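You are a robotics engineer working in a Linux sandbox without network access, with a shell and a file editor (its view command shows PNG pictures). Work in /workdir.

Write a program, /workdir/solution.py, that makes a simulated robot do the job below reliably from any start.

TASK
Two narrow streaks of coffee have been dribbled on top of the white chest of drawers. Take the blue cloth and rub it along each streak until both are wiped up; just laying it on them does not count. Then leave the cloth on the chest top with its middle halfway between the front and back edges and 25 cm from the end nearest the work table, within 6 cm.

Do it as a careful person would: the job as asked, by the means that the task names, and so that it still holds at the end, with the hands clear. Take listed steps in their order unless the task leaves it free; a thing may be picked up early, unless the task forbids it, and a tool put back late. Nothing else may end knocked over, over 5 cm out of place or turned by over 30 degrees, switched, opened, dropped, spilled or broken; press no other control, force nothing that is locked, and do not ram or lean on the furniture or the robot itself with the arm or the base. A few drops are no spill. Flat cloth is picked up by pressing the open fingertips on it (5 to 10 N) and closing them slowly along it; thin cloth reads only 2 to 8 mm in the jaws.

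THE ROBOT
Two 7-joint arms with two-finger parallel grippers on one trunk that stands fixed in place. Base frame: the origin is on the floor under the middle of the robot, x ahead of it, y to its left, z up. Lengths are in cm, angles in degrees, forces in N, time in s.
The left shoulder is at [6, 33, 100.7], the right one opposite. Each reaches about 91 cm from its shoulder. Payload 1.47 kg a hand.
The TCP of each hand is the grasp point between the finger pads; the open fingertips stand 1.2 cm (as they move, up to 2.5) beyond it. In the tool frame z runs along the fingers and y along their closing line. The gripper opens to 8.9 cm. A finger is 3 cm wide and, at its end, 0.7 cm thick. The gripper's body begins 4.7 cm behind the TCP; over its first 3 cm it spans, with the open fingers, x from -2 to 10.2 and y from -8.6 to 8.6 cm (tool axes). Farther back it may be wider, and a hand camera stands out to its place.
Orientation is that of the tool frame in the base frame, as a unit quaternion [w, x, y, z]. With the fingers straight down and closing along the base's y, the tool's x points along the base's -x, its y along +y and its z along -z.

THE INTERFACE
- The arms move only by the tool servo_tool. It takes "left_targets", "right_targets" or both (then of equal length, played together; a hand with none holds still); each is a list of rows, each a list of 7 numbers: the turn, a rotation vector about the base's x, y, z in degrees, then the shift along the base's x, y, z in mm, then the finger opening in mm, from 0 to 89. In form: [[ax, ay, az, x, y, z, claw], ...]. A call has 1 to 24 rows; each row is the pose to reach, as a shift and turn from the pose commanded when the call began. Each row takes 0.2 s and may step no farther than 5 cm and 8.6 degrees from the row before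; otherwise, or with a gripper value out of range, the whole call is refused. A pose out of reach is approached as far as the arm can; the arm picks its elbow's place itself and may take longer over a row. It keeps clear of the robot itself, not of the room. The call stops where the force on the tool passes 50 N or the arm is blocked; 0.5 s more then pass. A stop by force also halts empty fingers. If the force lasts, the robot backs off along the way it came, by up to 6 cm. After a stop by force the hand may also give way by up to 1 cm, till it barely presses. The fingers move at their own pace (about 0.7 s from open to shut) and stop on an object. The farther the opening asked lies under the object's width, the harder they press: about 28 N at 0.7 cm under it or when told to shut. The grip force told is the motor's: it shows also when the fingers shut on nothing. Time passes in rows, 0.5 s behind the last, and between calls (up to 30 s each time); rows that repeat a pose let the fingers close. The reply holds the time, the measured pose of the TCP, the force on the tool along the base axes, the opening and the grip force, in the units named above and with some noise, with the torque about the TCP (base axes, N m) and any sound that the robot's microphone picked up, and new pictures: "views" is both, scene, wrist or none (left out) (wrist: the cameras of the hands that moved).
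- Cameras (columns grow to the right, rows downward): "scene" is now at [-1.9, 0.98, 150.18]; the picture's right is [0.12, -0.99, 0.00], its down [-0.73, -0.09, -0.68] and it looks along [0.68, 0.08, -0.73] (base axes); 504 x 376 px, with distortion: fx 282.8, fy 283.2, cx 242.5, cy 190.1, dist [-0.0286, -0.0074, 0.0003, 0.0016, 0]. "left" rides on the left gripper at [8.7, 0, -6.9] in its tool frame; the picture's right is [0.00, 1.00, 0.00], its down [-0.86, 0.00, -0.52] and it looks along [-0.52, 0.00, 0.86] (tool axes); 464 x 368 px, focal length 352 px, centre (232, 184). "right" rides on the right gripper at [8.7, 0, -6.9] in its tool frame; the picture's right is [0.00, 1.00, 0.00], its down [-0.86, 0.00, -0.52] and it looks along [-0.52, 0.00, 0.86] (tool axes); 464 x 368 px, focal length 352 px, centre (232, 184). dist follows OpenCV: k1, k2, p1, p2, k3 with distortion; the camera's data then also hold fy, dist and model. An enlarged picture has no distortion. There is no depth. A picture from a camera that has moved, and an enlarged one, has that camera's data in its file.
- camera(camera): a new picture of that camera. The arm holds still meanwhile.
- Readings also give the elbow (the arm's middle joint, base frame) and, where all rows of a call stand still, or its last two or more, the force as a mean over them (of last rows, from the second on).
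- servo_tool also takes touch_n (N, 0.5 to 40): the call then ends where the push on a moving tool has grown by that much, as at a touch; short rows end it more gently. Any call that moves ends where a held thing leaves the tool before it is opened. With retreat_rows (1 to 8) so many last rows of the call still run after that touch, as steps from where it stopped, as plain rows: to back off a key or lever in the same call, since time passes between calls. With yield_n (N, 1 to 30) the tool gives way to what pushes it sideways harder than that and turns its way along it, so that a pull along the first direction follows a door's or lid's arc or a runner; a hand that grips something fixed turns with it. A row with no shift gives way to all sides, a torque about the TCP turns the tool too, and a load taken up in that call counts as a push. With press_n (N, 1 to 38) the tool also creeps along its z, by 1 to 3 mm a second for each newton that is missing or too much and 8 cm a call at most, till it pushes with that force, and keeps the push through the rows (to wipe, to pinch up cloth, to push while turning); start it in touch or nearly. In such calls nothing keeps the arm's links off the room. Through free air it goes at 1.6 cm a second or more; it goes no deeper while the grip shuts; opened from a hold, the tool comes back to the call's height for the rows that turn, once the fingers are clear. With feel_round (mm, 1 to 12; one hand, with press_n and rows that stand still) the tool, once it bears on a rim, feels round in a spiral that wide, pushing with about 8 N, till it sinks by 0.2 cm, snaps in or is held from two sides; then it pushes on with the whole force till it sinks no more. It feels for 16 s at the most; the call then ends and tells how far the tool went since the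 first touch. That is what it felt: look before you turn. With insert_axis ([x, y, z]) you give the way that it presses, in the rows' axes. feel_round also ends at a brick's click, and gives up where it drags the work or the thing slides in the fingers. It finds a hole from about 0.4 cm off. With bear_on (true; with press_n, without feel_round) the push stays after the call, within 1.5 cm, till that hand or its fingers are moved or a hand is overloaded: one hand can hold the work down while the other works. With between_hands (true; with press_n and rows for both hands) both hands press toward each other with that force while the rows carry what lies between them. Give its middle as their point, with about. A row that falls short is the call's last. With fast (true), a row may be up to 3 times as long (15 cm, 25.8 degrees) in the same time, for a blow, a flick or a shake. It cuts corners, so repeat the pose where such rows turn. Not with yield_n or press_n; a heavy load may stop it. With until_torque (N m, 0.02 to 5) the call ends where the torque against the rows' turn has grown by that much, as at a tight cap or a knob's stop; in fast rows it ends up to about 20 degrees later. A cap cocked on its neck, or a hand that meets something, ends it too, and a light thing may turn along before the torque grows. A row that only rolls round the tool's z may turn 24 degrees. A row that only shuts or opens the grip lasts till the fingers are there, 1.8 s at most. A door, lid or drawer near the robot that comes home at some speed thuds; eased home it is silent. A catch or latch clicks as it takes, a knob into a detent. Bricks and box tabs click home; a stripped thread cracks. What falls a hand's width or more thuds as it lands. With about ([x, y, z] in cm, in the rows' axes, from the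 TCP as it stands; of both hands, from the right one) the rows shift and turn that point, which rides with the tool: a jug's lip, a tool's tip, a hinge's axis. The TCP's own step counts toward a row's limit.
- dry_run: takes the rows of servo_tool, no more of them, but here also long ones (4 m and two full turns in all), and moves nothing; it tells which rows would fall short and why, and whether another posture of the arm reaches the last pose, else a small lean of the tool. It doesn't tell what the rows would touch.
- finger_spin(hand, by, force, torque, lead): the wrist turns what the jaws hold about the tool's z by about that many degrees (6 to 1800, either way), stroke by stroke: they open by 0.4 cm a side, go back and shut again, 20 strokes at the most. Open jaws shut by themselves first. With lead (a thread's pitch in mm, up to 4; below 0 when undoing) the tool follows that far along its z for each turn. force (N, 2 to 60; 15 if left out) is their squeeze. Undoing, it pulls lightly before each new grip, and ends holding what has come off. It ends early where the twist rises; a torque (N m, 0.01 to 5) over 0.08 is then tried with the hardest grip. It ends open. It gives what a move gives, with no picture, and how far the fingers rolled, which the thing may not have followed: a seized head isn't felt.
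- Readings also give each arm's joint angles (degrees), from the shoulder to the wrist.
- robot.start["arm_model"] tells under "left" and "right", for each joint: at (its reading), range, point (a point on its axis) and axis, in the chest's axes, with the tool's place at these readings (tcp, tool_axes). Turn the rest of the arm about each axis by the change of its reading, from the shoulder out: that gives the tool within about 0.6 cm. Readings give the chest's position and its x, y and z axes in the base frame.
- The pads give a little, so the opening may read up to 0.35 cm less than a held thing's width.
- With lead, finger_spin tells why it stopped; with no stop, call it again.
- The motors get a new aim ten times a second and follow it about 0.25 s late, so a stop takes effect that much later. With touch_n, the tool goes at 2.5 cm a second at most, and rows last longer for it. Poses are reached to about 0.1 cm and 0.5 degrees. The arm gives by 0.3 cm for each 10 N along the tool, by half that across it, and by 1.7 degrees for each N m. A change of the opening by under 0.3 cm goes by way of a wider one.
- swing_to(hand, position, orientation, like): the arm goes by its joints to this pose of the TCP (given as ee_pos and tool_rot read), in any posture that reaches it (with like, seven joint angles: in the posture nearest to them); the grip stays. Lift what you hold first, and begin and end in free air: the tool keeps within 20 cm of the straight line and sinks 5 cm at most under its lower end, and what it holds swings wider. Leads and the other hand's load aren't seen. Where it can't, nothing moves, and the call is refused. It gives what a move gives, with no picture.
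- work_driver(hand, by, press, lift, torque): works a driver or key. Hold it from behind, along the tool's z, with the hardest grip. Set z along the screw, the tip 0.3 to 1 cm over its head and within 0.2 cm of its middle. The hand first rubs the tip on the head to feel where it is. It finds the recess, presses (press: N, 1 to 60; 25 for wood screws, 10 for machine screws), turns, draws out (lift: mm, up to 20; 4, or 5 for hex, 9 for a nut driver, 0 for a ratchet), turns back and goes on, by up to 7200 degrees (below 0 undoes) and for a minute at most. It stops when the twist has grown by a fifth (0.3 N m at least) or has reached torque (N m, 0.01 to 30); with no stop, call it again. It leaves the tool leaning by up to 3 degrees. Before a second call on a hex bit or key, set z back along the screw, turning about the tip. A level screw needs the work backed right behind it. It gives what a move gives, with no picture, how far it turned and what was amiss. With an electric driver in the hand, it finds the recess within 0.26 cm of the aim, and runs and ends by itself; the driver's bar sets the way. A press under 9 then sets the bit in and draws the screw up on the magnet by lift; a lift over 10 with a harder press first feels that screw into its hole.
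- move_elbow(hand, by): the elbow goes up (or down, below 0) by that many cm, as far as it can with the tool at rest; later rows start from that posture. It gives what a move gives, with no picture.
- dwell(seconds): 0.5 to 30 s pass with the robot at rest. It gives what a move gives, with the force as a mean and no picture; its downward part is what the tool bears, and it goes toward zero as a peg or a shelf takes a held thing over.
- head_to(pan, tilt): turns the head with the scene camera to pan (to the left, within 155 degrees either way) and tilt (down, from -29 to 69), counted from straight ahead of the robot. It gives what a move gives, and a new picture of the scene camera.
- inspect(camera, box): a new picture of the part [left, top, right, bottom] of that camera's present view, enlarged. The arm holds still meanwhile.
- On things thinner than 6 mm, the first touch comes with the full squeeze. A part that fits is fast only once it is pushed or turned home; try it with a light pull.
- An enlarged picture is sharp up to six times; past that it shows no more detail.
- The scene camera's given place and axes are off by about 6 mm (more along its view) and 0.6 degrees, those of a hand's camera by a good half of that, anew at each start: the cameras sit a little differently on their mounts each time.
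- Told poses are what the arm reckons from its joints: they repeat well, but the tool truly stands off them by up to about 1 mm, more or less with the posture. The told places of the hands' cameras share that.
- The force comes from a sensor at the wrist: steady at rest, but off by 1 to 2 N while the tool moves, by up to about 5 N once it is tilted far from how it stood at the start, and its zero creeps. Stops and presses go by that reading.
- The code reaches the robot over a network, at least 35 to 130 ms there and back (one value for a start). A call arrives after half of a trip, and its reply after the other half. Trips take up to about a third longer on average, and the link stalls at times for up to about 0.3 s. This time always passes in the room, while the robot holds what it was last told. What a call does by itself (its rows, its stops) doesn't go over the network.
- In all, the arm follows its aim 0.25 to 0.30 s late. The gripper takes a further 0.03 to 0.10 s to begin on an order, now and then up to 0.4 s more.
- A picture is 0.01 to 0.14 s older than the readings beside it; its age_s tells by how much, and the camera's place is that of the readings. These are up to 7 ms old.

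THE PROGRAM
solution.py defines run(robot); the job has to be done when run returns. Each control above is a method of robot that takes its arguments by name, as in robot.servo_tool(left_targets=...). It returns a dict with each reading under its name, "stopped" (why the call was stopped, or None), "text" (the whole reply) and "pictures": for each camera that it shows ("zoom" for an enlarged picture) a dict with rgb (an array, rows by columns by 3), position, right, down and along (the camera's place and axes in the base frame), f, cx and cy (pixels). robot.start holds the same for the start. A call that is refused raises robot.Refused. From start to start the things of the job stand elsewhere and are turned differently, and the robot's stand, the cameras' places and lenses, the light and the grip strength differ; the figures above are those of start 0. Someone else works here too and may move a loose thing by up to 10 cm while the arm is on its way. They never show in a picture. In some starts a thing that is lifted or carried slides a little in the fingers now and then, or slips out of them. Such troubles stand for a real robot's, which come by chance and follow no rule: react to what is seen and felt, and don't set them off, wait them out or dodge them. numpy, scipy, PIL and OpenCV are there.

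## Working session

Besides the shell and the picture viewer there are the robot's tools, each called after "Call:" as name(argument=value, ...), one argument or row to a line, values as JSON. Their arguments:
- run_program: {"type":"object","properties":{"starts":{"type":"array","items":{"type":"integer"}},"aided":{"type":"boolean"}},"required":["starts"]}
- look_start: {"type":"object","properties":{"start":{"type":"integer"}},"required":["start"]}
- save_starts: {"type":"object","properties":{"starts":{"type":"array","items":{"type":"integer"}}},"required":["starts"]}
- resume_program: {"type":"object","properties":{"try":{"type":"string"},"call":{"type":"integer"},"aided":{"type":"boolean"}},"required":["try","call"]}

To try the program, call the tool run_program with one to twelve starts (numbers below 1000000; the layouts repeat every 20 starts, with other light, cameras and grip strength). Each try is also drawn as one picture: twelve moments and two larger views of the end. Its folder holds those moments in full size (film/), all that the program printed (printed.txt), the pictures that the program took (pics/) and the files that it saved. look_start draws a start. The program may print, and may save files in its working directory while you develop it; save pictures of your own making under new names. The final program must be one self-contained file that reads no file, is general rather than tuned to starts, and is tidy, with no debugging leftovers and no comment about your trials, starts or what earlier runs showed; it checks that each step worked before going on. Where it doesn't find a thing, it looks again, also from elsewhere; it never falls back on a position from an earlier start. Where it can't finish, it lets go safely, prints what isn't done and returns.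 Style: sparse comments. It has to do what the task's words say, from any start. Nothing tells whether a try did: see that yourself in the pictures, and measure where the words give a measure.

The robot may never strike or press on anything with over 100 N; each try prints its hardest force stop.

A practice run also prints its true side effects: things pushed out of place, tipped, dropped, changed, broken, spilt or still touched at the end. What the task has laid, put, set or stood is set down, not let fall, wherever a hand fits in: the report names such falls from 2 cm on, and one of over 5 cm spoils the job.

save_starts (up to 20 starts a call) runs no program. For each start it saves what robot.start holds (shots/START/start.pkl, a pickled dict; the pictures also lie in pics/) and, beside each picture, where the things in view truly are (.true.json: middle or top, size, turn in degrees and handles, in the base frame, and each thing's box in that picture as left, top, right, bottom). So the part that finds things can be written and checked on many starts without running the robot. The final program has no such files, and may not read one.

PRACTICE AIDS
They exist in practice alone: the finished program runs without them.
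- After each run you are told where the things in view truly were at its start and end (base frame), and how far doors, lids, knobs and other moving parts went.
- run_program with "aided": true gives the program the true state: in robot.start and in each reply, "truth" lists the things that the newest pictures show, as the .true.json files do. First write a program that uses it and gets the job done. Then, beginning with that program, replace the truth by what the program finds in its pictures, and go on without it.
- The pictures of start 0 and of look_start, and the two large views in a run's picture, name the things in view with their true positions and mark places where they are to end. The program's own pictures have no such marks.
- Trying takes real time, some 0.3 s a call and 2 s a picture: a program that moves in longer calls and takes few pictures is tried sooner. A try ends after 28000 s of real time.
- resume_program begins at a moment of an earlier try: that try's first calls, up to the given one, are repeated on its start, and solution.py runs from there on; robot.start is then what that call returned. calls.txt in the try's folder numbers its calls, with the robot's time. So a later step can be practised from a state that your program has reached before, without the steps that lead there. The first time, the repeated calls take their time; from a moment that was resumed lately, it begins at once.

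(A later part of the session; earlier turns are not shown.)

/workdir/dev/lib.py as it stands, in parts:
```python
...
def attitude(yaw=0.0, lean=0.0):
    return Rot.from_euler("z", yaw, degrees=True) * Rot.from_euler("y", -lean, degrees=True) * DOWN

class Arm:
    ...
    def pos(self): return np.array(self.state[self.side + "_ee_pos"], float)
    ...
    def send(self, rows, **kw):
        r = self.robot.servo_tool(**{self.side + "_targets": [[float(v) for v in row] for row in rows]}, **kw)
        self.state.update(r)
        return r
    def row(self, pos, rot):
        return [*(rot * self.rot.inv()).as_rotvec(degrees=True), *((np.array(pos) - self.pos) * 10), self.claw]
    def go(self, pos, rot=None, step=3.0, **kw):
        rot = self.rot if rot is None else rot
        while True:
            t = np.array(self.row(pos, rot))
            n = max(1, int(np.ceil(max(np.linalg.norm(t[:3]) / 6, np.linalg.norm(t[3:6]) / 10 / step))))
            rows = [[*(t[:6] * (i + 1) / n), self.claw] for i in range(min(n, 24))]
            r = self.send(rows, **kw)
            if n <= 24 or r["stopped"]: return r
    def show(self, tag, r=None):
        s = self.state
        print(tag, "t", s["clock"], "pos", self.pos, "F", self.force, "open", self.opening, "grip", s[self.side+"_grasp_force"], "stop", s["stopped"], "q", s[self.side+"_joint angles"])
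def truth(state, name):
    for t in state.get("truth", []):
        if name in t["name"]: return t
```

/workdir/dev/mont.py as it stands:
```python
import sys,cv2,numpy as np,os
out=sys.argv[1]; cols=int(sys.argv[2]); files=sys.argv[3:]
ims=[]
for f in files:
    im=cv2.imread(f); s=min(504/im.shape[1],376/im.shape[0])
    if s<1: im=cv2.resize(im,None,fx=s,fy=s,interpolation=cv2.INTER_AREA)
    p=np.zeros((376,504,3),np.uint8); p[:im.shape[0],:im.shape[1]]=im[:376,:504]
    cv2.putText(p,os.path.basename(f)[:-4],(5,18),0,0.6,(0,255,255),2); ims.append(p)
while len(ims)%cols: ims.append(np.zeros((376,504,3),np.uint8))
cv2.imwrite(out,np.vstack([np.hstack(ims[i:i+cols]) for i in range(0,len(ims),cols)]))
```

View /workdir/view/a.png

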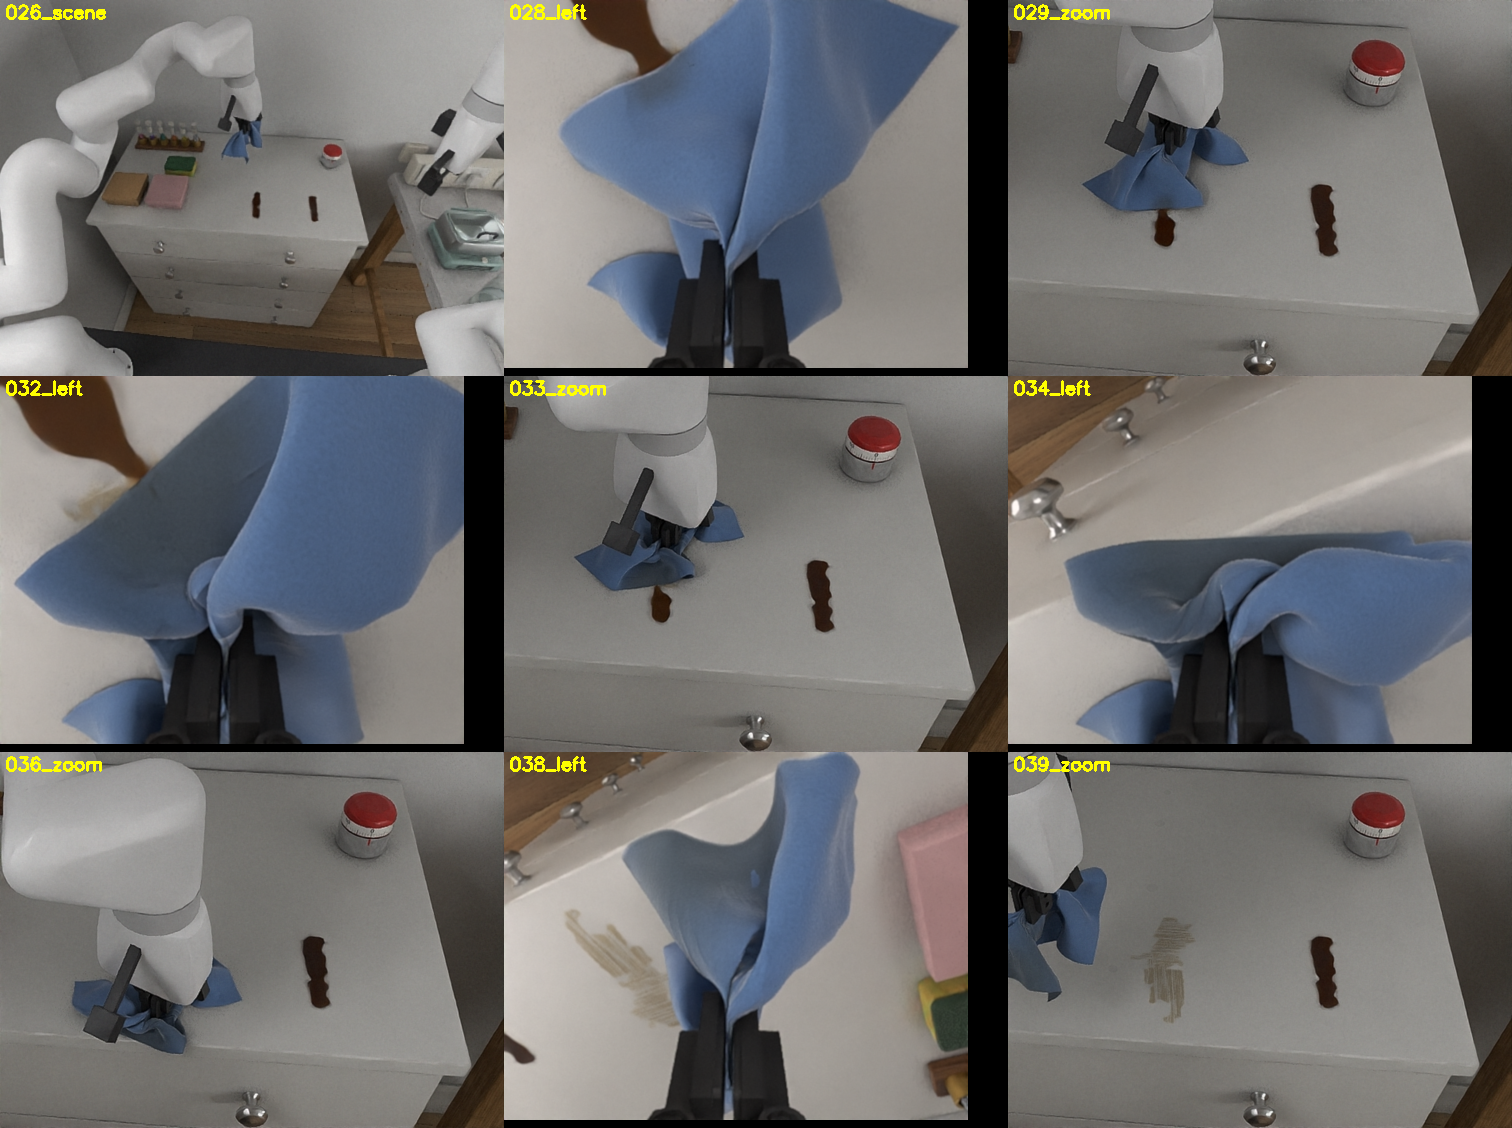

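```bash
cd /workdir; cat runs/003_start0/calls.txt | tail -13; cat > dev/e3.py <<'EOF'
def run(robot):
    st = dict(robot.start)
    L, R = Arm(robot, "left", st), Arm(robot, "right", st)
    L.claw = 0
    def zoom(): robot.inspect(camera="scene", box=[230, 168, 330, 243])
    def wipe(path, n=8, step=1.2):
        L.go([*path[0], 96], attitude(-25, 5))
        L.go([*path[0], 89], step=2)
        L.go([*path[0], 85], step=0.5, touch_n=3); L.show("touch")
        for p in path[1:]:
            d = np.array(p) - L.pos[:2]
            k = int(np.ceil(np.linalg.norm(d)/step))
            L.send([[0,0,0,*(d*10*(i+1)/k),0,0] for i in range(k)], press_n=n, insert_axis=[0,0,-1]); L.show("wipe")
        L.go(L.pos + [0, 0, 8], step=2)
        L.go([58, 12, 104], step=3); L.show("up"); zoom()
    zoom()
    wipe([(46, 1), (58, 1)])
    wipe([(58, 1), (46, 1), (58, 1)])
    wipe([(58, 3), (46, 3), (46, -1), (58, -1)])
    print(truth(st, "cloth"))
EOF
cat dev/lib.py dev/e3.py > solution.py
```

```text
20 35.4 s camera
21 38.2 s servo_tool
22 39.7 s servo_tool
23 41.5 s servo_tool
24 41.6 s inspect
25 44.2 s servo_tool
26 45.4 s servo_tool
27 45.5 s inspect
28 49.4 s servo_tool
29 49.5 s inspect
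30 50.9 s servo_tool
31 52.8 s servo_tool
32 52.9 s inspect
```

Call:
resume_program(
  try="003_start0",
  call=31,
  aided=true,
)

```text
start 0: the program ran to its end; ended at 93 s after 25 calls; force stops 0; side effects: polishing cloth is still touched; picture: runs/004_start0/film.png
truly, at the start (base frame, cm): smooth polishing cloth middle [72.8, 5.8, 85.1], its own corners [[62.8, 16.1, 85.1], [62.2, -3.6, 85.1], [82.1, -4.2, 85.1], [82.6, 15.5, 85.1]], 100% lying open; stock chest top top [64.0, 10.0, 85.0], turned -90.0 degrees; gift box lid middle [53.0, 28.0, 88.0], turned -90.0 degrees; dial middle [73.1, -23.0, 89.8], turned to 0.0 degrees (shut 0.0, open 355.0); kitchen timer middle [73.1, -23.0, 86.7], turned -90.0 degrees; small gift box middle [53.0, 28.0, 86.7], turned -90.0 degrees; sponge middle [65.0, 27.0, 86.6]; gift box lid middle [53.0, 41.0, 88.0], turned -90.0 degrees; small gift box middle [53.0, 41.0, 86.7], turned -90.0 degrees; top stock chest drawer middle [57.4, 10.0, 72.3], slid to 0.0 (shut 0.0, open 34.3)
truly, at the end (base frame, cm): smooth polishing cloth middle [58.0, 12.0, 99.1], its own corners [[51.7, 18.1, 94.7], [54.6, 10.6, 94.0], [58.9, 7.0, 94.4], [61.6, 9.5, 94.1]], 22% lying open; stock chest top top [64.0, 10.0, 85.0], turned -90.0 degrees; gift box lid middle [53.0, 28.0, 88.0], turned -90.0 degrees; sponge middle [65.0, 27.0, 86.6]; small gift box middle [53.0, 28.0, 86.7], turned -90.0 degrees; bead tube stopper middle [77.0, 28.0, 94.4], turned -102.0 degrees; seed bead tube middle [77.0, 28.0, 90.2], turned -102.0 degrees; bead tube stopper middle [77.0, 32.0, 94.4], turned -101.0 degrees; seed bead tube middle [77.0, 32.0, 90.2], turned -101.0 degrees; top stock chest drawer middle [57.4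, 10.0, 72.3], slid to 0.0 (shut 0.0, open 34.3); bead tube stopper middle [77.0, 36.0, 94.4], turned -100.0 degrees; gift box lid middle [53.0, 41.0, 88.0], turned -90.0 degrees; seed bead tube middle [77.0, 36.0, 90.2], turned -100.0 degrees; bead tube rack middle [77.0, 34.0, 86.7], turned -90.0 degrees; small gift box middle [53.0, 41.0, 86.7], turned -90.0 degrees; bead tube stopper middle [77.0, 40.0, 94.4], turned -92.0 degrees
truly, parts that move: dial turns from 0 (shut) to 355 (open) degrees: 0 at the start, 0 to 0 on the way, 0 at the end; top stock chest drawer slides from 0 (shut) to 343 (open) mm: 0 at the start, 0 to 0 on the way, 0 at the end; cleaner lid turns from 0 (shut) to 105 (open) degrees: -0 at the start, -0 to -0 on the way, -0 at the end; cleaner start button slides from 0 (shut) to 2 (open) mm: -0 at the start, -0 to -0 on the way, -0 at the end; second stock chest drawer slides from 0 (shut) to 343 (open) mm: 0 at the start, 0 to 0 on the way, 0 at the end
touch t 57.6 pos [46.    1.07 87.8 ] F [ 0.1 -0.3  1.4] open 0.27 grip 3.1 stop stopped in row 4 (left hand): the force on the tool changed by as much as was asked; the commanded pose now lies on the row's line, as far along as the tool got q [147.8, -56.6, -91.1, 115.2, -63.7, 72.6, -125.2]
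wipe t 60.5 pos [57.97  0.83 87.74] F [-2.7 -0.2  7.6] open 0.27 grip 2.6 stop None q [159.9, -61.9, -100.3, 90.4, -64.7, 76.8, -139.2]
up t 63.5 pos [ 57.96  12.01 104.02] F [ 0.  -0.6  0. ] open 0.27 grip 2.9 stop None q [142.1, -51.1, -84.1, 87.6, -53.5, 91.6, -151.4]
touch t 68.5 pos [58.07  0.96 87.83] F [ 0.1 -0.2  1.1] open 0.27 grip 3.3 stop stopped in row 5 (left hand): the force on the tool changed by as much as was asked; the commanded pose now lies on the row's line, as far along as the tool got q [160.1, -61.4, -100.8, 90.1, -64.1, 76.9, -139.1]
wipe t 71.3 pos [46.1   0.97 87.78] F [2.2 0.1 8.1] open 0.27 grip 3.1 stop None q [147.9, -55.6, -91.8, 115.3, -63.1, 71.5, -125.0]
wipe t 73.9 pos [57.64  0.9  87.72] F [-2.9  0.2  8.5] open 0.27 grip 3.6 stop None q [159.7, -61.1, -100.8, 91.0, -63.8, 76.3, -138.8]
up t 77.0 pos [ 57.97  11.87 104.07] F [ 0.  -0.5  0.1] open 0.27 grip 3.2 stop None q [142.5, -50.3, -84.9, 87.2, -52.7, 91.3, -151.3]
touch t 81.8 pos [58.01  2.97 87.83] F [0.1 0.3 1.6] open 0.27 grip 3.1 stop stopped in row 5 (left hand): the force on the tool changed by as much as was asked; the commanded pose now lies on the row's line, as far along as the tool got q [156.4, -60.4, -100.2, 93.1, -63.5, 76.0, -140.3]
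wipe t 84.7 pos [46.15  2.93 87.79] F [ 2.8 -0.4  8.1] open 0.27 grip 2.4 stop None q [143.7, -54.7, -90.6, 117.9, -62.5, 70.7, -126.9]
wipe t 86.1 pos [45.84 -0.91 87.78] F [-0.4  2.4  7.3] open 0.27 grip 3.0 stop None q [152.2, -54.7, -93.8, 112.5, -61.8, 71.6, -124.9]
wipe t 88.9 pos [57.81 -1.18 87.76] F [-2.6  0.3  7.4] open 0.27 grip 2.8 stop None q [164.2, -61.1, -102.7, 87.2, -63.1, 76.7, -139.0]
up t 92.3 pos [ 57.99  11.99 103.99] F [ 0.  -0.4  0. ] open 0.27 grip 3.7 stop None q [142.3, -49.8, -85.4, 87.4, -52.2, 91.0, -151.9]
{'name': 'smooth polishing cloth', 'centre': [58.0, 12.1, 99.1], 'corners': [[65.9, 7.9, 100.1], [54.5, 19.2, 97.3], [50.7, 15.7, 97.9], [64.8, 6.5, 99.3]], 'top_z': 103.5, 'own_corners': [[52.1, 18.9, 95.0], [53.8, 11.5, 94.2], [58.9, 7.5, 94.1], [61.5, 9.4, 94.1]], 'lies_open': 0.22}
```

```bash
cd /workdir; P=runs/004_start0/pics; python3 dev/mont.py view/a.png 2 $(ls $P/*zoom.png | tail -4)
```

```text
(no output)
```

View /workdir/view/a.png

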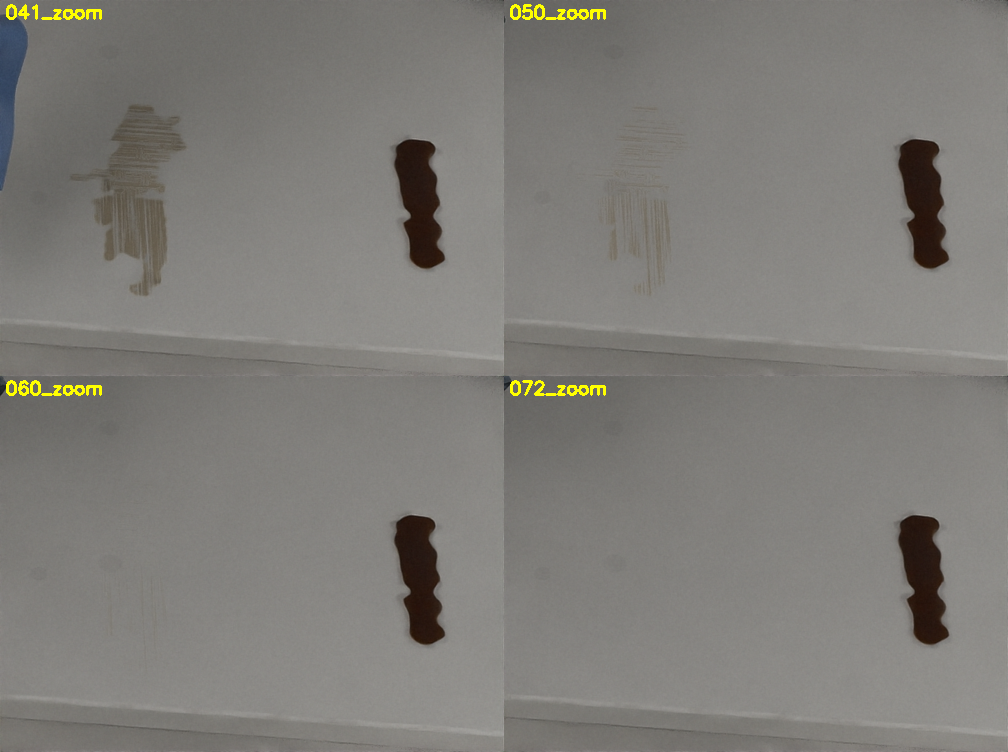

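```bash
cd /workdir; cat > dev/e4.py <<'EOF'
import pickle
def run(robot):
    st = dict(robot.start)
    L, R = Arm(robot, "left", st), Arm(robot, "right", st)
    top = np.array(truth(st, "chest top")["top"])
    tl, tr = np.array(L.row([40, 24, 118], attitude(0, 0))), np.array(R.row([36, -32, 116], attitude(0, 0)))
    n = 8
    r = robot.servo_tool(left_targets=[[*map(float, tl[:6]*(i+1)/n), 89] for i in range(n)], right_targets=[[*map(float, tr[:6]*(i+1)/n), 89] for i in range(n)], views="both")
    st.update(r); L.show("L"); R.show("R"); print(st["left_elbow"], st["right_elbow"])
    r = robot.head_to(pan=0, tilt=47)
    f = r["pictures"]["scene"]["f"]; cx, cy = r["pictures"]["scene"]["cx"], r["pictures"]["scene"]["cy"]
    robot.inspect(camera="scene", box=[int(cx-0.42*f), int(cy-0.31*f), int(cx+0.46*f), int(cy+0.346*f)])
    def probe(tag, pts, yaw):
        for lean in (0, 5, 10, 15, 20, 25):
            d = pts[-1][:2] - np.array([6, 33]); d /= np.linalg.norm(d)
            rot = Rot.from_rotvec(np.array([d[1], -d[0], 0]) * lean, degrees=True) * attitude(yaw, 0) if tag != "cloth" else attitude(yaw, lean)
            t = robot.dry_run(left_targets=[[float(v) for v in L.row(p, rot)] for p in pts])["text"]
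            if "every row" in t: print(tag, yaw, "ok at lean", lean); break
            if lean >= 20: print(tag, yaw, lean, t)
    c = top + [8.8, -4.2, 0]
    for yaw in (0, -20):
        probe("cloth", [c + [0, 0, 15], c + [0, 0, 1.5]], yaw)
    s = top + [-4, -26, 0]
    for yaw in (0, -25):
        probe("streak2", [s + [0, 0, 15], s + [0, 0, 2.7]], yaw)
    r = R.send([[0]*7]*2); R.show("shut empty")
EOF
cat dev/lib.py dev/e4.py > solution.py
```

```text
(no output)
```

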